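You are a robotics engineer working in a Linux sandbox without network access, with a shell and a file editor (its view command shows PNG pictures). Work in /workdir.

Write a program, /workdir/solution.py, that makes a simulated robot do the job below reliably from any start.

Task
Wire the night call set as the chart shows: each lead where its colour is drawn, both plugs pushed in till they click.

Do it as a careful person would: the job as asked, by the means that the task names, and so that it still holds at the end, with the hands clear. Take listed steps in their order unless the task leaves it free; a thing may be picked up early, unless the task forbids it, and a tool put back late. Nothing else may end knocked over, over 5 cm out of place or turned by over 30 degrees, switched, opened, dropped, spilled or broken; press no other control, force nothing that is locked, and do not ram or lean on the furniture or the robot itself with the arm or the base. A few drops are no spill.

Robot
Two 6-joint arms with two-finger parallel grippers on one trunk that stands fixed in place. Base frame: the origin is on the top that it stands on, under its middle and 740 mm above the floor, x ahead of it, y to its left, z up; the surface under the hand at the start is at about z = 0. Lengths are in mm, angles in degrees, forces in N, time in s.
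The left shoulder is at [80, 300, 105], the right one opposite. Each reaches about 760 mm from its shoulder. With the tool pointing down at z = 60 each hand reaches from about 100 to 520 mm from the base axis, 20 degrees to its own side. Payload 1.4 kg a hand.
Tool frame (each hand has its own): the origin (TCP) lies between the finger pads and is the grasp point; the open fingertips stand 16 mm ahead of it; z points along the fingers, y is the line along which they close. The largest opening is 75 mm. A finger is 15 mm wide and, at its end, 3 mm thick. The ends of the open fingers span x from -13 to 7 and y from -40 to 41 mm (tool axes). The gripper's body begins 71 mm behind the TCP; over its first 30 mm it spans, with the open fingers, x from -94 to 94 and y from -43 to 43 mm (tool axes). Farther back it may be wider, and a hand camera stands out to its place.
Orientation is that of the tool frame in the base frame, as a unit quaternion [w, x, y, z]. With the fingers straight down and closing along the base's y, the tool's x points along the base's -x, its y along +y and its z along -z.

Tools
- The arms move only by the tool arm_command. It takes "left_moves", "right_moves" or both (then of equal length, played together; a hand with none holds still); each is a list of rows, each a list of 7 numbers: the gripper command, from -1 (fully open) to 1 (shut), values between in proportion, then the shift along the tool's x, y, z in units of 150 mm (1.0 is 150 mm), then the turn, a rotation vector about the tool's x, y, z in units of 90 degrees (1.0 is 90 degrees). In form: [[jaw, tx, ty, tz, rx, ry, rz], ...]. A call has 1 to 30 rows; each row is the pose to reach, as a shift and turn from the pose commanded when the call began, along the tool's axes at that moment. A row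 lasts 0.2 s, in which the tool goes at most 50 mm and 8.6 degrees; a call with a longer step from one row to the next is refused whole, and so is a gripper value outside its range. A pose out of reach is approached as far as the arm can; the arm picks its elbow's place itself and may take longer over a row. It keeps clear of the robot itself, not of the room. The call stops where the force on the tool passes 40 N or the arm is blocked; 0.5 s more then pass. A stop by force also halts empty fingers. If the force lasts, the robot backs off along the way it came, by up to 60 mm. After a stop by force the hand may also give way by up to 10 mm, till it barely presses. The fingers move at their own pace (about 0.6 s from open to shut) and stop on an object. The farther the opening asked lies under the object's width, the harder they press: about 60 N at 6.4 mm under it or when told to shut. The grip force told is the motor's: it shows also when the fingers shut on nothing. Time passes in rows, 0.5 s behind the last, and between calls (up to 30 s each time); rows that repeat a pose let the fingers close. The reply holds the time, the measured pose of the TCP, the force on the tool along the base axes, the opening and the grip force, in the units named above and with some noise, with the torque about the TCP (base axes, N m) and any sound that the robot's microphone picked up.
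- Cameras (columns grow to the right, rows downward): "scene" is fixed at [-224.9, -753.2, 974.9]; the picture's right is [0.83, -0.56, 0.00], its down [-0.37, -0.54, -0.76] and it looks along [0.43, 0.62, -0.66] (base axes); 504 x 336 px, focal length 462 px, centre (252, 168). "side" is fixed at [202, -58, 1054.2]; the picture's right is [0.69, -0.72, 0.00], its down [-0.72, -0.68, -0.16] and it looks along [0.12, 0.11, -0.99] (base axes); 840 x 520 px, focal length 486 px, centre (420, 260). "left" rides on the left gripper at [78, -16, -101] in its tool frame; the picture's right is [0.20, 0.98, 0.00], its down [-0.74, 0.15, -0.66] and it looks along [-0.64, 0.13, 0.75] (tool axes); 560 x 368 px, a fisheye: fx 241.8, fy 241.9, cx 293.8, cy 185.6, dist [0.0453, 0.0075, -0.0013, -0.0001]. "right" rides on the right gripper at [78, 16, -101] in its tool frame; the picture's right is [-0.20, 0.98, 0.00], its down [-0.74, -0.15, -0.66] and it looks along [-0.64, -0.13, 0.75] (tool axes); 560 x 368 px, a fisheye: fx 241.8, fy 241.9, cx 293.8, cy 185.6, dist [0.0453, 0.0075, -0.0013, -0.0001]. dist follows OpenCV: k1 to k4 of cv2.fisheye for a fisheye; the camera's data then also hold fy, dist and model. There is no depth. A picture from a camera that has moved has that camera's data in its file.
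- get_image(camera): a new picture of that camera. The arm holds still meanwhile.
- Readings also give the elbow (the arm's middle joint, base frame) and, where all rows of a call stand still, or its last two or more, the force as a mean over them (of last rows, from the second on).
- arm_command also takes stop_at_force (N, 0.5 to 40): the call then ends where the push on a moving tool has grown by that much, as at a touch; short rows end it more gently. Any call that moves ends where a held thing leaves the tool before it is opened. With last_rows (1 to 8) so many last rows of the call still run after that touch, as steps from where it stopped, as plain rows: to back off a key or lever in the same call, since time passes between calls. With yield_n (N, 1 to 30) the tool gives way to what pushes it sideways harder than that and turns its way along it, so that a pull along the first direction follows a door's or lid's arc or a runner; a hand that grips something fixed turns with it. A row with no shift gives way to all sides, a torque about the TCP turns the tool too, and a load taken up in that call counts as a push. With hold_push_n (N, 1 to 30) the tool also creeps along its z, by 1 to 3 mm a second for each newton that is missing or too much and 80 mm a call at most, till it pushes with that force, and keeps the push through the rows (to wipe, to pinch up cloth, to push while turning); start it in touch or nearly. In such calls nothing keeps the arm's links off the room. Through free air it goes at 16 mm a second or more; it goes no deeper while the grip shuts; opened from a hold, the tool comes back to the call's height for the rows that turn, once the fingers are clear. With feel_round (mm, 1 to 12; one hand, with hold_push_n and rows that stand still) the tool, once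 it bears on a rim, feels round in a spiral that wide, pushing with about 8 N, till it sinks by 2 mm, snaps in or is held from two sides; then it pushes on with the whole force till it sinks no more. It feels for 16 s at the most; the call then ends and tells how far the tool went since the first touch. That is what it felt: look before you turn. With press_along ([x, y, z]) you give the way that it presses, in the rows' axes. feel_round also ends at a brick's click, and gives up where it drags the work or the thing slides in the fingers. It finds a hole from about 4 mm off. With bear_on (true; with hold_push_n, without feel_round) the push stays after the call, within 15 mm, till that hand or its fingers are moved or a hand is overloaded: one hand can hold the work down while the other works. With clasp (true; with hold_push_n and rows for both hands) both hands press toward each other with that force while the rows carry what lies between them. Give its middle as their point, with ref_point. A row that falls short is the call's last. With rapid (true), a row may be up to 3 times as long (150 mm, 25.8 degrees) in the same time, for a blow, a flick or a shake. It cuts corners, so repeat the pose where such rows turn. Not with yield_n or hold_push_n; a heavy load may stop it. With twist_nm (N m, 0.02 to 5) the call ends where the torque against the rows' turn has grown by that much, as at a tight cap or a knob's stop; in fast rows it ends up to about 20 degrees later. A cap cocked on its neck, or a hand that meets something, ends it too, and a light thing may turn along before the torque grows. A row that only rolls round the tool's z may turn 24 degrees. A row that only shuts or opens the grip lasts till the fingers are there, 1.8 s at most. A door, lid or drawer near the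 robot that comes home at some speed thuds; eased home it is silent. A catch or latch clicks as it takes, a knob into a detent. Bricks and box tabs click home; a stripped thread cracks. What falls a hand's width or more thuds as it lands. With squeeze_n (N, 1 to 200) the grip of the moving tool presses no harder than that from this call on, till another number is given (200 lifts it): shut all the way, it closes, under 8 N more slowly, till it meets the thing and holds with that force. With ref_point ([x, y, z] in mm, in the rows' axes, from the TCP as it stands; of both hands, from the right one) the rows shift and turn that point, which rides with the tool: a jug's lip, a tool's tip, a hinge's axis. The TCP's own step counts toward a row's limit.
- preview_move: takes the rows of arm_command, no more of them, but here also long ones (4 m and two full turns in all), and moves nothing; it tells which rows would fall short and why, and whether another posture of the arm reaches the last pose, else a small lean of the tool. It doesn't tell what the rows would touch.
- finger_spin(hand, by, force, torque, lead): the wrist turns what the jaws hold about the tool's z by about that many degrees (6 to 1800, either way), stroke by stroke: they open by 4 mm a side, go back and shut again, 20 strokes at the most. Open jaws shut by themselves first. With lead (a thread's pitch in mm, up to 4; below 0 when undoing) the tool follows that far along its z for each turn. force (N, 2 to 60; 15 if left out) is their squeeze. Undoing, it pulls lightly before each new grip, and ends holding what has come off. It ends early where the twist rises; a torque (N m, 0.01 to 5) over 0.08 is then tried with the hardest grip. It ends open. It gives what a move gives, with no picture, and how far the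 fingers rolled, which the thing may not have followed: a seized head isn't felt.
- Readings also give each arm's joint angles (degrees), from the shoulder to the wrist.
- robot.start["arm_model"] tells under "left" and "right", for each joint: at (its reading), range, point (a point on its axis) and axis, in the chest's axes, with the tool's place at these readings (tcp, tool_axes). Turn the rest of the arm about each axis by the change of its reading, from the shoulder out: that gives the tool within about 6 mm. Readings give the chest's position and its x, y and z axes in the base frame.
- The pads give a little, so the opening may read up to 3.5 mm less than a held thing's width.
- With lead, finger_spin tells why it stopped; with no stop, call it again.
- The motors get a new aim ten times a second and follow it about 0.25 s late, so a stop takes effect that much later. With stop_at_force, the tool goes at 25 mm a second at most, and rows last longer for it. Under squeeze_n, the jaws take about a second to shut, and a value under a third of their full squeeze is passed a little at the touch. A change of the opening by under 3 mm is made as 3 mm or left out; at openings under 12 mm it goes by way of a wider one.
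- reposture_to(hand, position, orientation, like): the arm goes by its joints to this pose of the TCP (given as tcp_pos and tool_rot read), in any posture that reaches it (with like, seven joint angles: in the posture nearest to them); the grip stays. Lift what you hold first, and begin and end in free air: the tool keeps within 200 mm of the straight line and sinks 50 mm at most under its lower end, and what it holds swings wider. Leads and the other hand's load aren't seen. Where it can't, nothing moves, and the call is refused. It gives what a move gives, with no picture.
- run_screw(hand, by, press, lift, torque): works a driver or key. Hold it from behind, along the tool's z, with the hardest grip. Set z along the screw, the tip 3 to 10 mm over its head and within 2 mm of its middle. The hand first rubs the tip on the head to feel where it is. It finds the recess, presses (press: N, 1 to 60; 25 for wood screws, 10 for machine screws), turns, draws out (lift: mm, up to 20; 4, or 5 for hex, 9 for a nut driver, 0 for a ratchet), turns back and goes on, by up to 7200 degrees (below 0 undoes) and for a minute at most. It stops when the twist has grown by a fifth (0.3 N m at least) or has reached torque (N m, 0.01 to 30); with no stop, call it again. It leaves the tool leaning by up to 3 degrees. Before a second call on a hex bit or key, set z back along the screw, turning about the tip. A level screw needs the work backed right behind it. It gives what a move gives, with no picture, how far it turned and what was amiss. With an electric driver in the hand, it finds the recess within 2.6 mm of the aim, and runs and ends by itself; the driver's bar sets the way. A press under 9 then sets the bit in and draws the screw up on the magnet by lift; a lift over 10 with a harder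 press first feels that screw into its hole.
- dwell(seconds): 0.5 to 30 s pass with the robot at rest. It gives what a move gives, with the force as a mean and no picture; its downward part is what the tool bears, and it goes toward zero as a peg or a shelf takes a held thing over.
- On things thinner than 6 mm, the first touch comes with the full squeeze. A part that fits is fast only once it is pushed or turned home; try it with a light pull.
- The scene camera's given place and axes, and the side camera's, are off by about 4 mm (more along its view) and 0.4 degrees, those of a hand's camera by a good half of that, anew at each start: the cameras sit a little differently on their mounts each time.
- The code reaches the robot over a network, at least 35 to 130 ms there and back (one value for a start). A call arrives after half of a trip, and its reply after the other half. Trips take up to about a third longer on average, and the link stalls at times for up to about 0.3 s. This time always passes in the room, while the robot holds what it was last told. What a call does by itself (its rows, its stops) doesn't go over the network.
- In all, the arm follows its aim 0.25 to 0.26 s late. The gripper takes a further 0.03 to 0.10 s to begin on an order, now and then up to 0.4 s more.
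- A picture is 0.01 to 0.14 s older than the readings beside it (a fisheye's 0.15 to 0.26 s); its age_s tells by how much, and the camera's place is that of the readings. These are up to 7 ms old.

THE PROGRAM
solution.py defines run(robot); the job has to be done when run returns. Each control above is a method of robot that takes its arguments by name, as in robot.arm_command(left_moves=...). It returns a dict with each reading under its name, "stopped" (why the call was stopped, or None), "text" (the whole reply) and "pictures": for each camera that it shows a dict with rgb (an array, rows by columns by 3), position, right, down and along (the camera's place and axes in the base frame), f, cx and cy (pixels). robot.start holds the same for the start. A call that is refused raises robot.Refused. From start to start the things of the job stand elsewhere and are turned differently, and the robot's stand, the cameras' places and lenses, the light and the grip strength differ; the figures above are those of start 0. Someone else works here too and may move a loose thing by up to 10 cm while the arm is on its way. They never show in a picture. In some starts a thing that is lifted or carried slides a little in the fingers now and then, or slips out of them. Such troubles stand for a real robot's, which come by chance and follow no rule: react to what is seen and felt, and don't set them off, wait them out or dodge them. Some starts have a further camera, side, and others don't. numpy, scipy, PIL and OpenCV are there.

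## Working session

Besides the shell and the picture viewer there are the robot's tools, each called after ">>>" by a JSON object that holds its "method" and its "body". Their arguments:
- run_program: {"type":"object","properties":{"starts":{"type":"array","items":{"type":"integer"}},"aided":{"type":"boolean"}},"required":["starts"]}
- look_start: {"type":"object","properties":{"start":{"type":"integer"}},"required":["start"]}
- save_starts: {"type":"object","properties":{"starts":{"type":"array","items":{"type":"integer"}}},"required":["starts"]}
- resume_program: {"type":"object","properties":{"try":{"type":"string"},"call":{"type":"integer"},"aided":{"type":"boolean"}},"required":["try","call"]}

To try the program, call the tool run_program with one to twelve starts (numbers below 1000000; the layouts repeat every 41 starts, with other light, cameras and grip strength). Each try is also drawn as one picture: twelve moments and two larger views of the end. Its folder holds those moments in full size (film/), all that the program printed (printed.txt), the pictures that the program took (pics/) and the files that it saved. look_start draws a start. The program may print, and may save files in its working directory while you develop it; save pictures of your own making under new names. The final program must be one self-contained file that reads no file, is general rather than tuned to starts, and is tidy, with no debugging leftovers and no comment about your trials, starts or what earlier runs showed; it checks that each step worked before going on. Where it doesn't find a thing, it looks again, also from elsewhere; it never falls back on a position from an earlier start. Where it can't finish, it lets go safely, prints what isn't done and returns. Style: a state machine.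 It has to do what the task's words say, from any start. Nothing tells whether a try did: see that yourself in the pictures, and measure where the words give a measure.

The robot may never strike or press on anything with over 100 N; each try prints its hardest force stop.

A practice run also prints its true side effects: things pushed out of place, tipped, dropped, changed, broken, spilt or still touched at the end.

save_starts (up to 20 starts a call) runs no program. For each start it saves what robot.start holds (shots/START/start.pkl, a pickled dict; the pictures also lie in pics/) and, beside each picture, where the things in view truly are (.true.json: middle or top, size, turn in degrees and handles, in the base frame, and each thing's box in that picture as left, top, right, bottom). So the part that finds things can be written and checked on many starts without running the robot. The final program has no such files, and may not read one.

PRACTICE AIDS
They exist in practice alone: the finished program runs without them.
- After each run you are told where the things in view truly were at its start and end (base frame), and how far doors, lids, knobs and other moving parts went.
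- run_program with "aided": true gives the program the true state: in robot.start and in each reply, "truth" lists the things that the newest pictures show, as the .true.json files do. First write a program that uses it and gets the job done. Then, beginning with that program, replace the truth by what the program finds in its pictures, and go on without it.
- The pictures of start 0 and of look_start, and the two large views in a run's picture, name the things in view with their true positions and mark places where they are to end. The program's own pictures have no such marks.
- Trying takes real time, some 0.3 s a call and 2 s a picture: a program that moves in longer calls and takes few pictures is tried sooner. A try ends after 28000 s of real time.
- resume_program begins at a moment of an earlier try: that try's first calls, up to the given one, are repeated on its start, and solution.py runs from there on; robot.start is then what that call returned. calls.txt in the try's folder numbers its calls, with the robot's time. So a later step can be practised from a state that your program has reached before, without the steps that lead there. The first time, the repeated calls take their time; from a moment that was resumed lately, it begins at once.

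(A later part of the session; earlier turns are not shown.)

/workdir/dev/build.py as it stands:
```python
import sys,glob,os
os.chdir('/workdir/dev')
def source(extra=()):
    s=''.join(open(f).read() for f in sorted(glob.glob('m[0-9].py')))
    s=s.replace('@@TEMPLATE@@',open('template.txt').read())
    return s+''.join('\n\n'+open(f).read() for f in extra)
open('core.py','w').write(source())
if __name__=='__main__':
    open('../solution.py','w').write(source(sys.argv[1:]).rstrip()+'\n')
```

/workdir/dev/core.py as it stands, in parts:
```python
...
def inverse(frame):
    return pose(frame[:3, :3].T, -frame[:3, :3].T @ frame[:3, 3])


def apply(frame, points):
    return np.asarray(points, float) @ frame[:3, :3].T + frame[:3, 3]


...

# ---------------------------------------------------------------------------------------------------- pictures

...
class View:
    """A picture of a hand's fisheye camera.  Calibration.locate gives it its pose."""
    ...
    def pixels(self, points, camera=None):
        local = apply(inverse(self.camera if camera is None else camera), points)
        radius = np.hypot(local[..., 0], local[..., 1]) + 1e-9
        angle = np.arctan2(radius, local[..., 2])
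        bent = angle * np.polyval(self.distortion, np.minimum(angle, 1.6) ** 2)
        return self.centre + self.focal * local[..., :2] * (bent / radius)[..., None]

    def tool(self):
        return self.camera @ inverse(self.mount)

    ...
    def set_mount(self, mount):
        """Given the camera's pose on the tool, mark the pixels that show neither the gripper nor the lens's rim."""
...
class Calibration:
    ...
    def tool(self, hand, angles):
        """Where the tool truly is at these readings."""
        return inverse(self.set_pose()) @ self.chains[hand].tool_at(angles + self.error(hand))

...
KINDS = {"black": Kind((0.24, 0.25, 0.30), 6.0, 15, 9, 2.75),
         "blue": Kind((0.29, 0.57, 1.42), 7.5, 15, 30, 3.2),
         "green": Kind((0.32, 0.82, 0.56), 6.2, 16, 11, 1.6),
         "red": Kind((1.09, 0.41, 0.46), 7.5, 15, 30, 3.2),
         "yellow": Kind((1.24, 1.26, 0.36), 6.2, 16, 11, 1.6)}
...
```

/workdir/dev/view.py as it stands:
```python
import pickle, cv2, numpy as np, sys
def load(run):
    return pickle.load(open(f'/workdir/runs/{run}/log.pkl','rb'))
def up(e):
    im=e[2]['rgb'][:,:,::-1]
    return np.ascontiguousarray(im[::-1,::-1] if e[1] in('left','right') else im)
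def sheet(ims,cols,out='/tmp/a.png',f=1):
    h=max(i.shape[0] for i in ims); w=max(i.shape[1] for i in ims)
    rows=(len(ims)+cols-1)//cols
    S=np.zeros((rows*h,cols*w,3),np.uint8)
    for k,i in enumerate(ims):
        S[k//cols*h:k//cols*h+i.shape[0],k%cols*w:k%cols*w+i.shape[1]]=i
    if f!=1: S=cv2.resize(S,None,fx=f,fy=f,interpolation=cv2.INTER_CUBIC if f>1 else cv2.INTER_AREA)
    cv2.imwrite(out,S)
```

>>> {"method": "resume_program", "body": {"try": "005_start0", "call": 34}}

```text
start 0: the program ran to its end; ended at 39 s after 11 calls; force stops 0; side effects: none; picture: runs/013_start0/film.png
truly, at the start (base frame, mm): black lead middle [285.0, -25.0, 2.0]; black plug middle [380.0, 11.0, 6.0], turned -68.0 degrees; black plug middle [406.0, -52.0, 6.0], turned -68.0 degrees; blue lead middle [197.0, -76.0, 3.0]; blue plug middle [325.0, -81.0, 8.0], turned -108.0 degrees; blue plug middle [304.0, -146.0, 8.0], turned -108.0 degrees; red lead middle [243.0, 119.0, 3.0]; red plug middle [348.0, 191.0, 8.0], turned -71.0 degrees; red plug middle [370.0, 126.0, 8.0], turned -71.0 degrees; green lead middle [196.0, 273.0, 2.0]; green plug middle [303.0, 326.0, 6.0], turned -80.0 degrees; green plug middle [315.0, 259.0, 6.0], turned -80.0 degrees; yellow lead middle [287.0, -212.0, 2.0]; yellow plug middle [401.0, -171.0, 6.0], turned -87.0 degrees; yellow plug middle [404.0, -239.0, 6.0], turned -87.0 degrees
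truly, at the end (base frame, mm): black lead middle [285.0, -25.0, 2.0]; black plug middle [380.0, 11.0, 6.0], turned -68.0 degrees; black plug middle [406.0, -52.0, 6.0], turned -68.0 degrees; blue lead middle [197.0, -76.0, 3.0]; blue plug middle [325.0, -81.0, 8.0], turned -108.0 degrees; blue plug middle [304.0, -146.0, 8.0], turned -108.0 degrees; red lead middle [243.0, 119.0, 3.0]; red plug middle [348.0, 191.0, 8.0], turned -71.0 degrees; red plug middle [370.0, 126.0, 8.0], turned -71.0 degrees; green lead middle [196.0, 273.0, 2.0]; green plug middle [303.0, 326.0, 6.0], turned -80.0 degrees; green plug middle [315.0, 259.0, 6.0], turned -80.0 degrees; yellow lead middle [328.0, -277.0, 13.0]; yellow plug middle [403.0, -171.0, 6.0], turned -63.0 degrees; yellow plug middle [462.0, -315.0, 42.0], turned -90.0 degrees
lean 0 {} t 27.5 tip [-2.4  1.3 -0.2] pitch 0.1 e [-0.   0.4 -0.5 -0.2 -0.1  0.2] tcp 3 rot 0.4 F [-4.0, -0.8, -0.1] None False
lean 7 {} t 28.9 tip [7.5 1.6 1.4] pitch -1.6 e [ 0.1 -0.3 -2.2 -7.8 -0.2  0.1] tcp 51 rot 10.2 F [-6.6, 0.0, -1.8] None False
    tau [0.06, -1.2, -2.86, -1.87, -0.06, 0.04] K [ 63.  228.5  76.1  13.8  19.4  19.9]
lean 14 {} t 29.9 tip [15.1  2.3  2.5] pitch -2.4 e [  0.1  -0.5  -4.1 -16.4  -0.4   0. ] tcp 104 rot 21.0 F [-20.0, -0.2, -6.3] None True
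    tau [0.32, -3.35, -8.3, -5.12, -0.22, 0.08] K [ 241.   391.3  115.9   17.9   36.  1199.7]
lean 18 {} t 30.9 tip [15.8  1.7  3.3] pitch -2.3 e [  0.2  -0.2  -5.3 -22.2  -0.5  -0. ] tcp 137 rot 27.7 F [-21.7, 0.4, -1.5] None True
    tau [0.17, -1.64, -7.23, -5.07, -0.01, -0.08] K [ 41.4 435.1  77.8  13.1   1.  429.3]
lean 22 {} t 31.9 tip [16.9  2.4  3.9] pitch -2.5 e [  0.2  -0.4  -6.2 -27.5  -0.6  -0.1] tcp 167 rot 34.1 F [-27.7, 0.1, -3.9] None True
    tau [0.34, -2.87, -9.92, -6.69, -0.14, -0.01] K [ 88.  378.   92.   13.9  14.3   6. ]
hold 22 t 33.4 tip [11.7  1.   0.5] pitch -0.2 e [ 0.2 -0.3  0.3 -0.2  0.   0.1] tcp 1 rot 0.2 F [-0.4, 0.6, -4.6] stopped in row 5 (right hand): the arm was blocked; the commanded pose is now the measured one True
    tau [-0.26, -1.88, -1.78, -0.65, 0.03, 0.04] K [ -83.5  358.1 -326.4  149.9   54.5   20.9]
reposture t 34.3 tip [11.7  0.6  0.3] pitch -0.2 e [ 0.1 -0.  -0.   0.   0.   0.1] tcp 0 rot 0.0 F [-1.1, 0.0, 0.8] None True
['clock: 34.3', 'stops so far: 1']
    tau [0.05, 0.37, 0.04, -0.06, -0.04, -0.01] K [   40.7 -1104.7   -99.3   -81.7   -64.1    -8.9]
still t 35.1 tip [11.7  0.7  0.3] pitch -0.2 e [ 0. -0. -0.  0.  0.  0.] tcp 0 rot 0.0 F [-0.4, -0.7, 0.6] None True
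open t 36.3 tip [11.7  0.6  0.3] pitch -0.2 e [ 0.1 -0.  -0.   0.   0.   0.1] tcp 0 rot 0.0 F [0.7, -1.0, 0.0] None True
up t 38.1 tip [-8.3  0.3 58.8] pitch -0.2 e [-0.1 -0.8 -0.6  0.5 -0.1 -0.3] tcp 8 rot 0.9 F [0.7, 0.1, -2.7] None True
reposture t 39.0 tip [-8.4  1.  58.2] pitch -0.0 e [-0.1 -0.1 -0.  -0.  -0.1 -0.1] tcp 1 rot 0.1 F [0.0, 0.5, -0.2] None True
['clock: 39.0', 'stops so far: 1']
```

```bash
cd /workdir; cut -c1-220 runs/013_start0/printed.txt | head -14
```

```text
lean 0 {} t 27.5 tip [-2.4  1.3 -0.2] pitch 0.1 e [-0.   0.4 -0.5 -0.2 -0.1  0.2] tcp 3 rot 0.4 F [-4.0, -0.8, -0.1] None False
lean 7 {} t 28.9 tip [7.5 1.6 1.4] pitch -1.6 e [ 0.1 -0.3 -2.2 -7.8 -0.2  0.1] tcp 51 rot 10.2 F [-6.6, 0.0, -1.8] None False
    tau [0.06, -1.2, -2.86, -1.87, -0.06, 0.04] K [ 63.  228.5  76.1  13.8  19.4  19.9]
lean 14 {} t 29.9 tip [15.1  2.3  2.5] pitch -2.4 e [  0.1  -0.5  -4.1 -16.4  -0.4   0. ] tcp 104 rot 21.0 F [-20.0, -0.2, -6.3] None True
    tau [0.32, -3.35, -8.3, -5.12, -0.22, 0.08] K [ 241.   391.3  115.9   17.9   36.  1199.7]
lean 18 {} t 30.9 tip [15.8  1.7  3.3] pitch -2.3 e [  0.2  -0.2  -5.3 -22.2  -0.5  -0. ] tcp 137 rot 27.7 F [-21.7, 0.4, -1.5] None True
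    tau [0.17, -1.64, -7.23, -5.07, -0.01, -0.08] K [ 41.4 435.1  77.8  13.1   1.  429.3]
lean 22 {} t 31.9 tip [16.9  2.4  3.9] pitch -2.5 e [  0.2  -0.4  -6.2 -27.5  -0.6  -0.1] tcp 167 rot 34.1 F [-27.7, 0.1, -3.9] None True
    tau [0.34, -2.87, -9.92, -6.69, -0.14, -0.01] K [ 88.  378.   92.   13.9  14.3   6. ]
hold 22 t 33.4 tip [11.7  1.   0.5] pitch -0.2 e [ 0.2 -0.3  0.3 -0.2  0.   0.1] tcp 1 rot 0.2 F [-0.4, 0.6, -4.6] stopped in row 5 (right hand): the arm was blocked; the commanded pose is now the measured one True
    tau [-0.26, -1.88, -1.78, -0.65, 0.03, 0.04] K [ -83.5  358.1 -326.4  149.9   54.5   20.9]
reposture t 34.3 tip [11.7  0.6  0.3] pitch -0.2 e [ 0.1 -0.  -0.   0.   0.   0.1] tcp 0 rot 0.0 F [-1.1, 0.0, 0.8] None True
['clock: 34.3', 'stops so far: 1']
    tau [0.05, 0.37, 0.04, -0.06, -0.04, -0.01] K [   40.7 -1104.7   -99.3   -81.7   -64.1    -8.9]
```

```bash
cd /workdir; ls runs/010_start0/pics | grep png | head -14 | tr '\n' ' '; sed -n 8,14p runs/010_start0/calls.txt; cd dev; python3 -c "
from view import *
import glob
f=sorted(glob.glob('../runs/010_start0/pics/*.png'))
ims=[cv2.imread(x)[::-1,::-1] for x in f if 'left' in x or 'right' in x]
print(f[:14])
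sheet([ims[i] for i in (2,3,4,5,6,7,8,9,10)],3)
"
```

```text
000_left.png 000_right.png 000_scene.png 000_side.png 002_left.png 003_right.png 006_left.png 007_right.png 010_right.png 013_right.png 018_left.png 019_right.png 022_left.png 023_right.png 8 13.8 s get_image
9 15.3 s arm_command
10 16.7 s arm_command
11 16.8 s get_image
12 17.9 s arm_command
13 19.1 s arm_command
14 21.9 s arm_command
['../runs/010_start0/pics/000_left.png', '../runs/010_start0/pics/000_right.png', '../runs/010_start0/pics/000_scene.png', '../runs/010_start0/pics/000_side.png', '../runs/010_start0/pics/002_left.png', '../runs/010_start0/pics/003_right.png', '../runs/010_start0/pics/006_left.png', '../runs/010_start0/pics/007_right.png', '../runs/010_start0/pics/010_right.png', '../runs/010_start0/pics/013_right.png', '../runs/010_start0/pics/018_left.png', '../runs/010_start0/pics/019_right.png', '../runs/010_start0/pics/022_left.png', '../runs/010_start0/pics/023_right.png']
```

View /tmp/a.png

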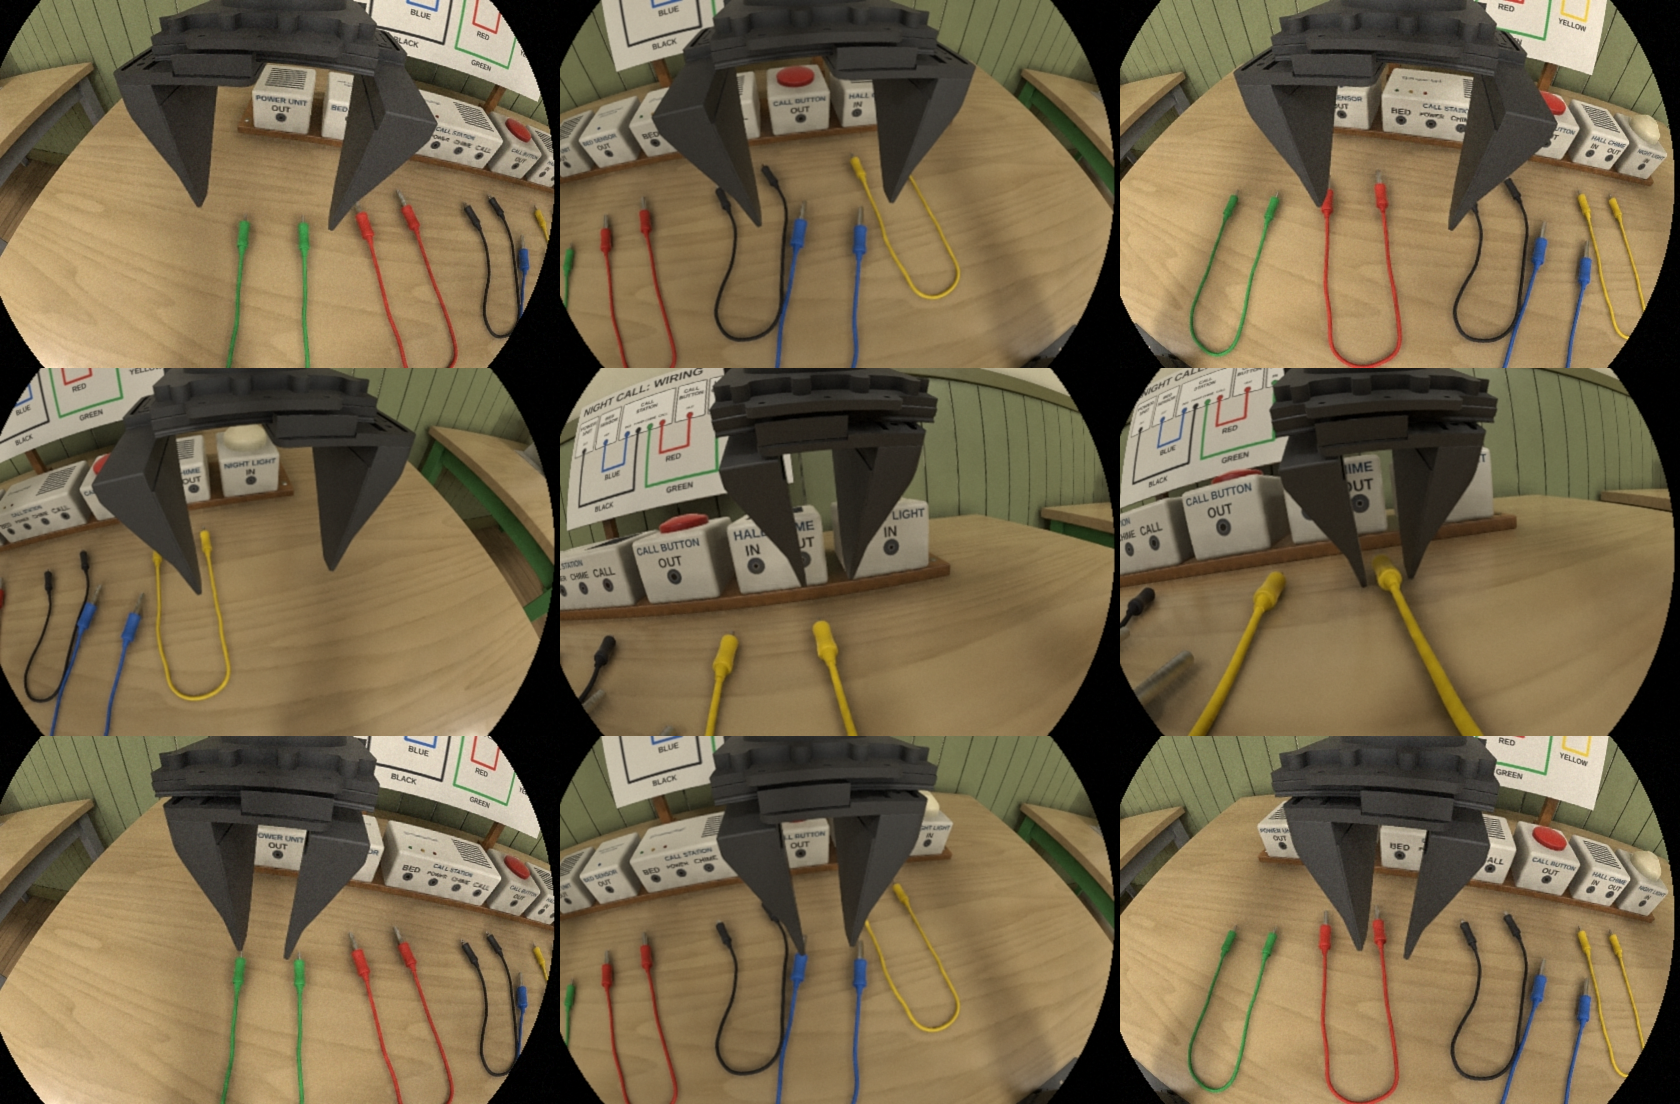

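```bash
cd /workdir/dev; cat > off.py <<'EOF'
import build; from core import *; from view import load, sheet
np.set_printoptions(precision=2, suppress=True, linewidth=220)
def views(L, states=None):
    for name,kw,r,m in L['log']:
        if name=='get_image' and 'camera' in m and (states is None or m['state'] in states):
            v=View(r['pictures'][m['hand']], m['hand'], m['angles'], m['opening']); v.set_mount(m['mount']); v.camera=m['camera']; v.marks=m['marks']
            yield v,m,r
def bgr(v, gain=1.0): return np.ascontiguousarray(np.clip(v.rgb[:,:,::-1]*gain,0,255).astype(np.uint8))
def flip(im): return np.ascontiguousarray(im[::-1,::-1])
def text(im, s): cv2.putText(im,s,(4,16),0,0.5,(255,255,255),1,cv2.LINE_AA); return im
def crop_held(v, held, colour, Z=5, half=(34,46), gain=1.4, extra=()):
    k=KINDS[colour]; c=np.round(v.pixels(np.array([-4.,0,16]), v.mount)).astype(int)
    x0,y0=c[0]-half[0],c[1]-half[1]
    im=cv2.resize(bgr(v,gain)[y0:y0+2*half[1],x0:x0+2*half[0]],None,fx=Z,fy=Z,interpolation=cv2.INTER_CUBIC)
    for H,col in ((held,(255,255,255)),)+tuple(extra):
      if H is not None:
        for rings in (k.grip,k.boot,k.rings((k.half,k.pin_radius),(k.tip,k.pin_radius))):
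            cv2.polylines(im,[cv2.convexHull(((v.pixels(apply(H,rings),v.mount)+.5-[x0,y0])*Z).astype(np.int32))],True,col,1)
    return flip(im)
EOF
cat > t13.py <<'EOF'
from off import *
L=load('011_start0'); ims=[]; seen=set()
for v,m,r in views(L,('grip','carry','align')):
    key=(m['socket'],m['state'])
    if v.opening>16 or key in seen: continue
    seen.add(key); held=m['held'] if m['state']!='grip' else inverse(v.tool())@m['plug']
    ims.append(text(crop_held(v,held,m['colour'],Z=4),'%s %s %s'%(m['n'],m['state'],m['hand'])))
sheet(ims,6)
EOF
python3 t13.py
```

```text
(no output)
```

View /tmp/a.png

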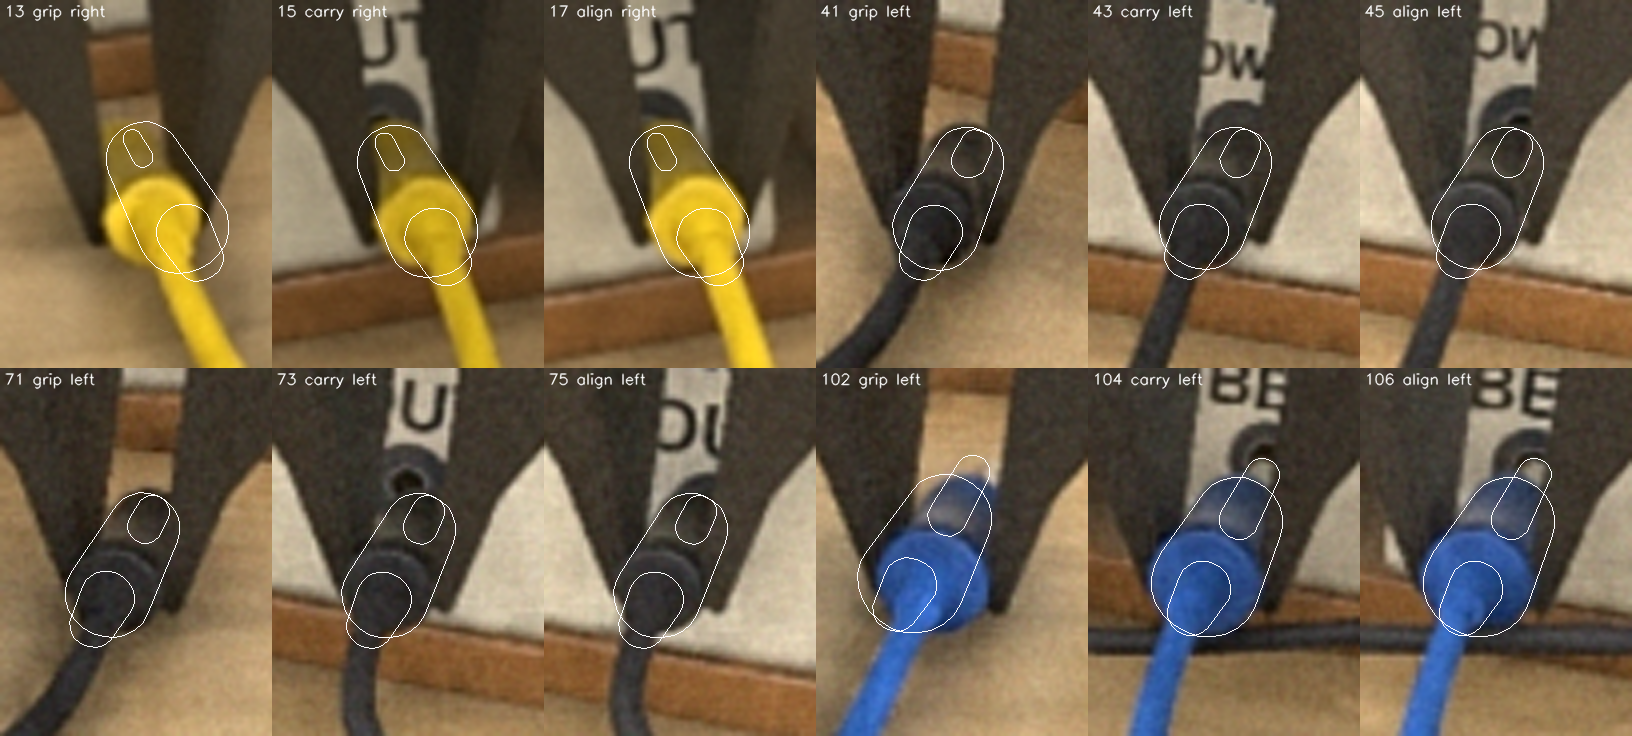

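```bash
cd /workdir/dev; ls -la; wc -l m*.py; cat build.py; cat template.txt; cat m0*.py m1*.py
```

```text
total 254140
drwxr-xr-x 2 agent agent     4096 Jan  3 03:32 .
drwxr-xr-x 7 agent agent     4096 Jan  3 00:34 ..
-rw-r--r-- 1 agent agent  1648768 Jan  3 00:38 Gleft.npy
-rw-r--r-- 1 agent agent  1648768 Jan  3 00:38 Gright.npy
-rw-r--r-- 1 agent agent     2359 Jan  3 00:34 base.py
-rw-r--r-- 1 agent agent      389 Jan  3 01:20 build.py
-rw-r--r-- 1 agent agent    57325 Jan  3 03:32 core.py
-rw-r--r-- 1 agent agent     4531 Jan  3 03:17 dbg.py
-rw-r--r-- 1 agent agent      831 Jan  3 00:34 e1.py
-rw-r--r-- 1 agent agent     1288 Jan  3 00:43 e2.py
-rw-r--r-- 1 agent agent     2317 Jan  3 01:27 e3.py
-rw-r--r-- 1 agent agent     1431 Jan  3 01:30 e4.py
-rw-r--r-- 1 agent agent     1213 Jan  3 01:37 e5.py
-rw-r--r-- 1 agent agent     1468 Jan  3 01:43 e6.py
-rw-r--r-- 1 agent agent     1663 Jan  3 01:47 e7.py
-rw-r--r-- 1 agent agent      895 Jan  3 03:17 e8.py
-rw-r--r-- 1 agent agent     2480 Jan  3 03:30 e9.py
-rw-r--r-- 1 agent agent     1147 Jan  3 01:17 fing.py
-rw-r--r-- 1 agent agent     1493 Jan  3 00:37 geo.py
-rw-r--r-- 1 agent agent     1632 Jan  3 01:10 kfit.py
-rw-r--r-- 1 agent agent     1103 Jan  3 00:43 kin.py
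-rw-r--r-- 1 agent agent     2298 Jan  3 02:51 m0.py
-rw-r--r-- 1 agent agent 97874145 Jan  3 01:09 m1.pkl
-rw-r--r-- 1 agent agent     2535 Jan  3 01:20 m1.py
-rw-r--r-- 1 agent agent 97873873 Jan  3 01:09 m2.pkl
-rw-r--r-- 1 agent agent    15266 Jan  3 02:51 m2.py
-rw-r--r-- 1 agent agent     9690 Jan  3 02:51 m3.py
-rw-r--r-- 1 agent agent     8304 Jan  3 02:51 m4.py
-rw-r--r-- 1 agent agent     6288 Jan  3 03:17 m5.py
-rw-r--r-- 1 agent agent     8147 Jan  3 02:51 m6.py
-rw-r--r-- 1 agent agent      680 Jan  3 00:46 masks.py
-rw-r--r-- 1 agent agent     1008 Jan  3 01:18 mktemplate.py
-rw-r--r-- 1 agent agent     1932 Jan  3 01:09 model1.py
-rw-r--r-- 1 agent agent     1110 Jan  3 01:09 model2.py
-rw-r--r-- 1 agent agent   928132 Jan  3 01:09 mosaic.npy
-rw-r--r-- 1 agent agent     1317 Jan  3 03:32 off.py
-rw-r--r-- 1 agent agent     1277 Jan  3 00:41 ortho.py
-rw-r--r-- 1 agent agent     1028 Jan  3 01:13 plugs1.py
-rw-r--r-- 1 agent agent      401 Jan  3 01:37 res.py
-rw-r--r-- 1 agent agent 59945421 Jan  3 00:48 sfm.pkl
-rw-r--r-- 1 agent agent     3760 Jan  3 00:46 sfm.py
-rw-r--r-- 1 agent agent      869 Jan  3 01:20 t1.py
-rw-r--r-- 1 agent agent      582 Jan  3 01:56 t10.py
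-rw-r--r-- 1 agent agent      378 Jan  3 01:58 t11.py
-rw-r--r-- 1 agent agent      440 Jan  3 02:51 t12.py
-rw-r--r-- 1 agent agent      384 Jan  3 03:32 t13.py
-rw-r--r-- 1 agent agent      908 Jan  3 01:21 t2.py
-rw-r--r-- 1 agent agent     2228 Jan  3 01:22 t3.py
-rw-r--r-- 1 agent agent     1548 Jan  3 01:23 t4.py
-rw-r--r-- 1 agent agent     1912 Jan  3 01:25 t5.py
-rw-r--r-- 1 agent agent      951 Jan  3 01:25 t6.py
-rw-r--r-- 1 agent agent     1952 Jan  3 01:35 t7.py
-rw-r--r-- 1 agent agent      617 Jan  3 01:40 t8.py
-rw-r--r-- 1 agent agent     1101 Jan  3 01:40 t9.py
-rw-r--r-- 1 agent agent     1204 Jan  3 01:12 table.py
-rw-r--r-- 1 agent agent     4809 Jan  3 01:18 template.txt
-rw-r--r-- 1 agent agent      653 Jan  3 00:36 view.py
   82 m0.py
   50 m1.py
  285 m2.py
  185 m3.py
  146 m4.py
  128 m5.py
  180 m6.py
   14 masks.py
   17 mktemplate.py
   34 model1.py
   22 model2.py
 1143 total
import sys,glob,os
os.chdir('/workdir/dev')
def source(extra=()):
    s=''.join(open(f).read() for f in sorted(glob.glob('m[0-9].py')))
    s=s.replace('@@TEMPLATE@@',open('template.txt').read())
    return s+''.join('\n\n'+open(f).read() for f in extra)
open('core.py','w').write(source())
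if __name__=='__main__':
    open('../solution.py','w').write(source(sys.argv[1:]).rstrip()+'\n')
eNrtXYu2I6kKjYD6/3982Rusx3kkZmL19NxVzplKJWUUYYsImH487nKXu9zlLne5y13ucpe/t5T/SK/FC67x/0OyFDzAS9SJy6ha+EzG4zc6it629yVf
ytbFViM7L4dv/GmGlY2o42dfby6kLfsoh/7KSWzb+7KXwxcnCznNSxHlVQ4SiPbVzB+VfMw/FX4Bd6p892o8Q6LZlUrZsOVF8wMZ8kcdM0CRn6ugI/25
I7Fag8Jaq7ejfq8m/rn5Ey9SrOERuzNDTfPK+njg1dRqa62+HoR4P/g6+qkmymuyCLfepj/HA//UqRB2HnSBHr/mF64ozgZwwV/RBVlVNoaBR0pG+QDA
gyBZ1cAEfBE8eRADVxSyAMThWkz5mZXDQ8irgG0gjHykyCjTklJ7TVxUNAhAalN2GJ/XbfpYM6P4+FjxyPHhX6tdAylVZ7AgGIj4WMRS0BhXAVNrC7gJ
JcIXiAcfSnRre6XvzOo+/ubQbBWy8W8Wp42QtabQvcW7E6+C4WCAeG/dx+Aj9z/xsduEhpbmZLAjzC1vULVyHqA9nxjF+KBE0wa+YijawD0r/nXvqV4E
meCRMyuFo6QrJVMgQP/T1khQc1VkrYH1mIXgU4H85SLqXIoBIKXiCJBtGAOfnC+CRxaSkrxqfBFYmyJuAJoXTp5vgFbi3JttB0D35hOqdY16E0wQ557j
SqMBpaCJ1QJJa+KJ85cvwBkU9wA0NAguP85+JwaQImCtQUG6dADoaIWjygsq8oKpqFASHIFNCRK0gGNay+BR8AvtlWwGLz5YB3RMYj6EFhIKTK8CdEgC
goR++g7o4J1VXpLzJGvoNFcYchWgN+Jcx+hPgAYzA9AGPksSH+yF2pkkjuDSSkAblunvgB531C+YyZjUjYsBxNakTAGa7HIN7VgNYBXCt3CeDMaXUMEO
HOVdVPLvJap/Wc6cKHGK0JKTqfw65gSVtqEXKqMWMq4xPKwAYu8BGq357PH5BytM9286L0AwFjNnombTEsslWQod5dpRq10FaBvGheA2mLWxTMMqS7yo
jrnogGYdvGJQFwG6DuJ8JasboAcrsMy7NvoR0EkcTbkpQFNGtSSIngIa1kUCOiTm9X11rTMySnYBbKFzYX9XGDMnQNsB0DTeYQ14r+0poDst5A3QBSSB
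RK72bgQA0GBZOZgcPoFpY78HaNhHFq0KAT0YhRXc0uSgtWHsh5plB3S1GVP9nyrBgQ7YHOULoEmKRC0FM3Lh1yQPGloxAct1s41rFzXCDxp6rGA/aWgA
GqpwTkPDmnIGcJbUsgHazoD23VzLZZ+ARvM0HxocBDMaWqivEtCw9cG/1Js7oC1t6LTYUWmo8ScaGlvBtFeUywbnnd9p4Acm5Ngd1FBO3hXn6HsmB20G
SZNDqQcst7xgZSo4Rw0mK/ezBrte+BRf18sATbOMcufyBraVuIbaDv75qAvYXm1oaAizpFi0XWZDC4grIM4ZE2SlPUjuB6BhYZ4A/QjiDNstt/zf2BQG
uPDKvsrW2YOmqwAQuw2tMEFJl01yQOhqoDkgtDR1qOqjNQHgwROCzSNZcKxUfgV0oja2rt44Nj2P2JnBBrBoBKY24c89EFUB6rxnckBDS+h94W55bAqx
HS3jAZsGc2hiCJ8q5XTQFNc4EtJVQAVl9KvQfLVcSAlooYeBe3K+8lkJg/NKL0dYwdy3wCugLf0JfJveI9v8NCDocSJuelNIpSPUjFjhgQCYIsF77hYp
lhOgHR6FGrrSbHztUxL6UXIW5uQZMN1taFqnml6OY7fPNHRqvRi8pBYOHY+dgYVjMZ1FJc1J1XCnaLBwRpCFs6PQH2jY2Jql20UOD7A3D49ZOjzDdnqk
41Mv8/mma/ToGd8938MjOvbwm9d095Jf6pAuEQ6Irun6fxxdzSd//ePopg4DYJo41qZzOb3S9PduL9EL71IcAl9lETJIhNbBDKDJTxjOKil+CS/pfgl/
LvxhxJ8kAeH+2J3UP/nstxs5eOhPMZZjvS+M+XeiRnf5/wo9lr8rKHmXu9zlLne5y13ucpe73GXs9B+5pXxkxl2Zcpu/vYOXfRsO54K8nb/3c8PcIh8S
B5E+pAsafmdsKt/8JI9lDpGvrMvMx89FhDSryJp7knA1BrenzgWXPx6ayGh0pbC0MhUH8ZlHJO80ltXBA2GynjLi9UA0DB2j6KctW++tdbRT867wptkr
h8/zaRJZecF0/qWviw6tU0qjeqctfe29lsfmDV7iskZogs1Hq4i7VAyztY8RzfyQ/jzGQDxEPlcKzukBf+3jcUU60Snk/vgcDc2sIUurAdDakRHXerXF
nmBpDNUgotvpBG8OCu9c9XOpdDi1eysPZDbSk8sb5BJ+YaCZRshAJGImYnC4I6SAHIVymn+VEQEbmS/SmN7VNdIbDvMQTCsRP5SOjDQML1a9FXrBESdM
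eyxsrSDfRys+/LhtJBlV6gL7LTjrQ5CSQTgCGqzF+48XCGcSe5+MBk3jrPAqAWjpFkSvXpSjSXWMEdCPGv3WFU0z5A9h16Gz2HqpZxVWIj2RqZcVQWQf
uyJbi+HvTFkcJVLRdkDjrxuTJ+WLbsp+iC/kiNhaQGcbAFJNQCOSuEJEyMlAUmjk8f1ahWra8s5CHy0QHJiEtRSpJMsArd0SbmdAr7agU8IQRt1V2CJA
I+0Ki4xr6Mo0qwD013lZmIcVsVG8MDPcAFX5BuiSoEUGIrInCeiG0C9urBzjV2VPnyhIdWAazDpAp4j8Ra4BdM30+KeCYypxmBwyaPi0UEM3v8pKQGu+
uLwI6HopoDe+LAc0LOYwnTHjU5mcAd0icwMh98ajKEgyQXafQVvXo81d0rQvtFV7ANrtDKaO0eSQQ91jWnyMbwf0Kp0jVwEaxzgymeW54PQA6BUIDJOD
qTRtNaAPGvoyQEvK/gzosgLQPNPDvaCGzyZ6q/2bybElOBeYWUhNk5HkL9VOdWNHj0MJmhracNyhhoYu32SO8G3FphQAHB8tALQcNHTbAC0LAY0U5fY7
oCWXGu3LAc28VW+7L7ShY9I3ZEMLN1iXAJp5dc5Ab55djH6XADrVsZWDDS1jf3AyOcKtY8wjB5gbd1rw8VU553UZ9yp2sqEVu7/K1M4TonNG0SrHObc2
loglMzYEE+oshhWaRx+LdCQzL/tvWacYLdVFLBXB1KWAhptqpZcD2aQ9skSNe85LAA1/lnEmYnNFv8o6k4MZ49wyVxwf5Y3ZN49g2r0SnhVc9vwuSRfd
QXnFwWFL9a0SuciRa3k6ryFjbHF6gtu3zrMaDpTtjPA/X0UbMnAhIt6Ft26phoZ0fgN0MCJOYI6jJktNDsBgIaDDycnjXo6yPCpyRYI9zhK0PAwZfs0t
V/VTs6ntntLwbG+e28/c/nLMHuUZurJHhMqXsVWeos+jRDythDPFzCquH44yGJaH2HJYsuRgPBK9NQ5e/+ow58n3PJa9uSvNVmiiTDd/2NIM8/3HGA6/
oPG4oJx+oGNhP2XPFN5/BqT82YTEi39KpHz/cZA1/ZV3CVk7rD/Cvbvc5f+iIGT/J/IfimynIpaXd5rGj/TMhimFZyomz9GJLgh/PmHd8jZtLix8heCu
AwNNXGzS5WI4Mw+ht3rBIStJG3pmDH9D3X/CusVNjzZfi2O+5tu9XwE633d0L4CaXopna+zFL8tPmmrtUdrrXdjIjJrZOiZvvEy1O4jQ9dN1enjvuQQi
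1Uhe1uz8b53g9t6XqzdJ+VJqci2eR0/NFuOZcsm2ZW68M4iWmlNwgjdSk4b+mob3nVxjeG3VZNnF0V7gNLE3UfNtPA/P1GKcHUq9zpBmnmWLX8VZrMMi
ZRRH/V+PoUSdQPULHyjXlB7T5FUAIEAXNKwMFqBYmx7eG+I4Fn0puDGhdHnvi9WotOmRfQo6wJnLZmtrjQ6wHDlKbPoFzyN/ubaZiSWBZwKpT7RbafjU
1cabDNYFJbpGHKHAYv49E0dqvFQBa+bTsffWV4Nh2BuxpFwFaIHAWxqCbekPfkVYKA2DV5PFNjrITXuhGQml9lLqEdjZaOjdFotoNF0XQYqThKqlvrC9
ckkb83qJNRVadGtzqYquPfEciL7M5tAddETdSkDXba7w5tkYKJ4d/M/rxlI/MPqy3Y2GxTaHtV1EqwAdZ1Ha0GNP1L6049K6Zu3Ze183SX4GdL8U0JsX
YK1tQ0D3NwDdJgFdN0C3VyA90bAa0H1nXV0kfj3BdB7QbSGgh25bq92sTwv481VmsVR+0tCvxmBvaOhKKU5q6H6dht4BvVBD95OOnAJ0WwfonnCoCzJv
fthB/wkbepf46pWg7CBFFy/t4qRjqu4bNvSmopkXvXB8et4iLLKhD1Zsf25DJxPaOnt3s+CXOm4OE7CNzcGFXg5rf4WXIxXOkKTMeDnSuTzR7lJL85uO
5CAXeTmO3trnczUd1rWt80i4XbC5j5b7cO0YlLDr/NAynKm1rY48DN/yjA84Awp1Jk6w+aHDKzLR7sV+6LpufZZjsOZpm1vEiMHCVX7o3tt8wPZd9d//
RKRwd9Cvjw1v0pmK6LWwCtpc9I8/99FnIpB9mob3J+xy1uHMbxqbr6LPuk3rlZHCYXyu/ycbpK5PFPiVhZnrUK4bg/wX6r47vCtyOXQLC7wQB2u2p7/f
8w8QvfV+WSrX9dl2Ev/e4RX9jIzBmanyVt03eLPVLf8JEYU4pk6JbYIry8Fwzc/bl+vyeL/0c13i9fjHSv/dunLt8FZnJE+Te0k+tPzRHyG8y13ucpe7
XFb+B5nQbrk="""Wire the night call set: five leads, ten plugs, as the chart shows."""
import base64
import copy
import zlib

import cv2
import numpy as np
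from scipy.optimize import least_squares
from scipy.spatial.transform import Rotation

# Lengths are in mm, angles in degrees.  Poses are 4 x 4 matrices.  Unless a name says otherwise they are given in
# the set's frame: its origin is on the table under the middle of the row of sockets, x points into the sockets,
# y along the row to the left and z up.

HANDS = ("left", "right")
SOCKET_Y = np.array([315, 210, 118.5, 74.5, 30.5, -13.5, -105, -189, -231, -315])
SOCKET_Z = 42.2

# What is printed on the fronts of the units (names, labels and socket rings): 1 mm a cell, ink from 0 to 7.
PRINT_SHAPE = (49, 721)
PRINT_CORNER = (360, 79.3)
PRINT = """
@@TEMPLATE@@
"""


class Trouble(Exception):
    """A step didn't go as it should."""


# ---------------------------------------------------------------------------------------------------- geometry

def pose(rotation, position):
    result = np.eye(4)
    result[:3, :3], result[:3, 3] = rotation, position
    return result


def inverse(frame):
    return pose(frame[:3, :3].T, -frame[:3, :3].T @ frame[:3, 3])


def apply(frame, points):
    return np.asarray(points, float) @ frame[:3, :3].T + frame[:3, 3]


def from_twist(twist):
    """The pose that is a shift (first three numbers) and a turn (last three)."""
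    return pose(cv2.Rodrigues(np.radians(np.asarray(twist[3:6], float)))[0], twist[:3])


def to_twist(frame):
    return np.r_[frame[:3, 3], Rotation.from_matrix(frame[:3, :3]).as_rotvec(degrees=True)]


def nearest_rotation(matrix):
    u, _, v = np.linalg.svd(matrix)
    return u @ v


def shifted(frame, shift):
    return pose(frame[:3, :3], frame[:3, 3] + shift)


def unit(vector):
    return vector / np.linalg.norm(vector, axis=-1, keepdims=True)


def heading(yaw):
    return np.array([np.cos(np.radians(yaw)), np.sin(np.radians(yaw)), 0.0])


def wrapped(angle):
    return (angle + 180) % 360 - 180


def hand_pose(position, yaw, tilt):
    """Fingers down, leaning forward by tilt, with the hand's camera looking along yaw."""
    turn = Rotation.from_euler("ZY", [yaw, -tilt], degrees=True).as_matrix()
    return pose(turn @ np.diag([-1.0, 1.0, -1.0]), position)


# ---------------------------------------------------------------------------------------------------- the arms

class Chain:
    """The kinematics of one arm in the base frame, by the angles that its six motors read."""
    JOINTS = [0, 1, 3, 4, 5, 6]

    def __init__(self, start, hand):
        model = start["arm_model"][hand]
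        chest = pose(np.array(start["chest axes"]).T, start["chest position"])
        self.home = np.array(model["at"])[self.JOINTS]
        self.limits = np.array(model["range"])[self.JOINTS]
        self.points = apply(chest, np.array(model["point"])[self.JOINTS])
        self.axes = unit(np.array(model["axis"])[self.JOINTS] @ chest[:3, :3].T)
        self.tool = chest @ pose(nearest_rotation(np.array(model["tool_axes"]).T), model["tcp"])

    def forward(self, angles):
        """The tool's pose, and the joints' axes and a point on each."""
        frame, axes, points = np.eye(4), np.empty((6, 3)), np.empty((6, 3))
        for i, turn in enumerate(np.radians(angles - self.home)):
            axes[i], points[i] = frame[:3, :3] @ self.axes[i], apply(frame, self.points[i])
            rotation = cv2.Rodrigues(self.axes[i] * turn)[0]
            frame = frame @ pose(rotation, self.points[i] - rotation @ self.points[i])
        return frame @ self.tool, axes, points

    def tool_at(self, angles):
        return self.forward(angles)[0]

    def jacobian(self, angles, point=(0, 0, 0)):
        """How a point of the tool shifts and the tool turns for each degree of each joint."""
        frame, axes, points = self.forward(angles)
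        return np.vstack([np.radians(np.cross(axes, apply(frame, point) - points)).T, axes.T])

    def solve(self, goal, seed):
        """The angles that give the pose, or None."""
        angles = np.array(seed, float)
        for _ in range(25):
            frame, axes, points = self.forward(angles)
            miss = np.r_[goal[:3, 3] - frame[:3, 3], np.degrees(cv2.Rodrigues(goal[:3, :3] @ frame[:3, :3].T)[0][:, 0])]
            if np.abs(miss).max() < 0.01:
                return angles
            jacobian = np.vstack([np.radians(np.cross(axes, frame[:3, 3] - points)).T, axes.T])
            step = np.linalg.solve(jacobian.T @ jacobian + 1e-4 * np.eye(6), jacobian.T @ miss)
            angles += step * min(1.0, 25 / np.abs(step).max())
        return None

    def margin(self, angles):
        """How far the nearest joint is from its limit."""
        return min((angles - self.limits[:, 0]).min(), (self.limits[:, 1] - angles).min())
```

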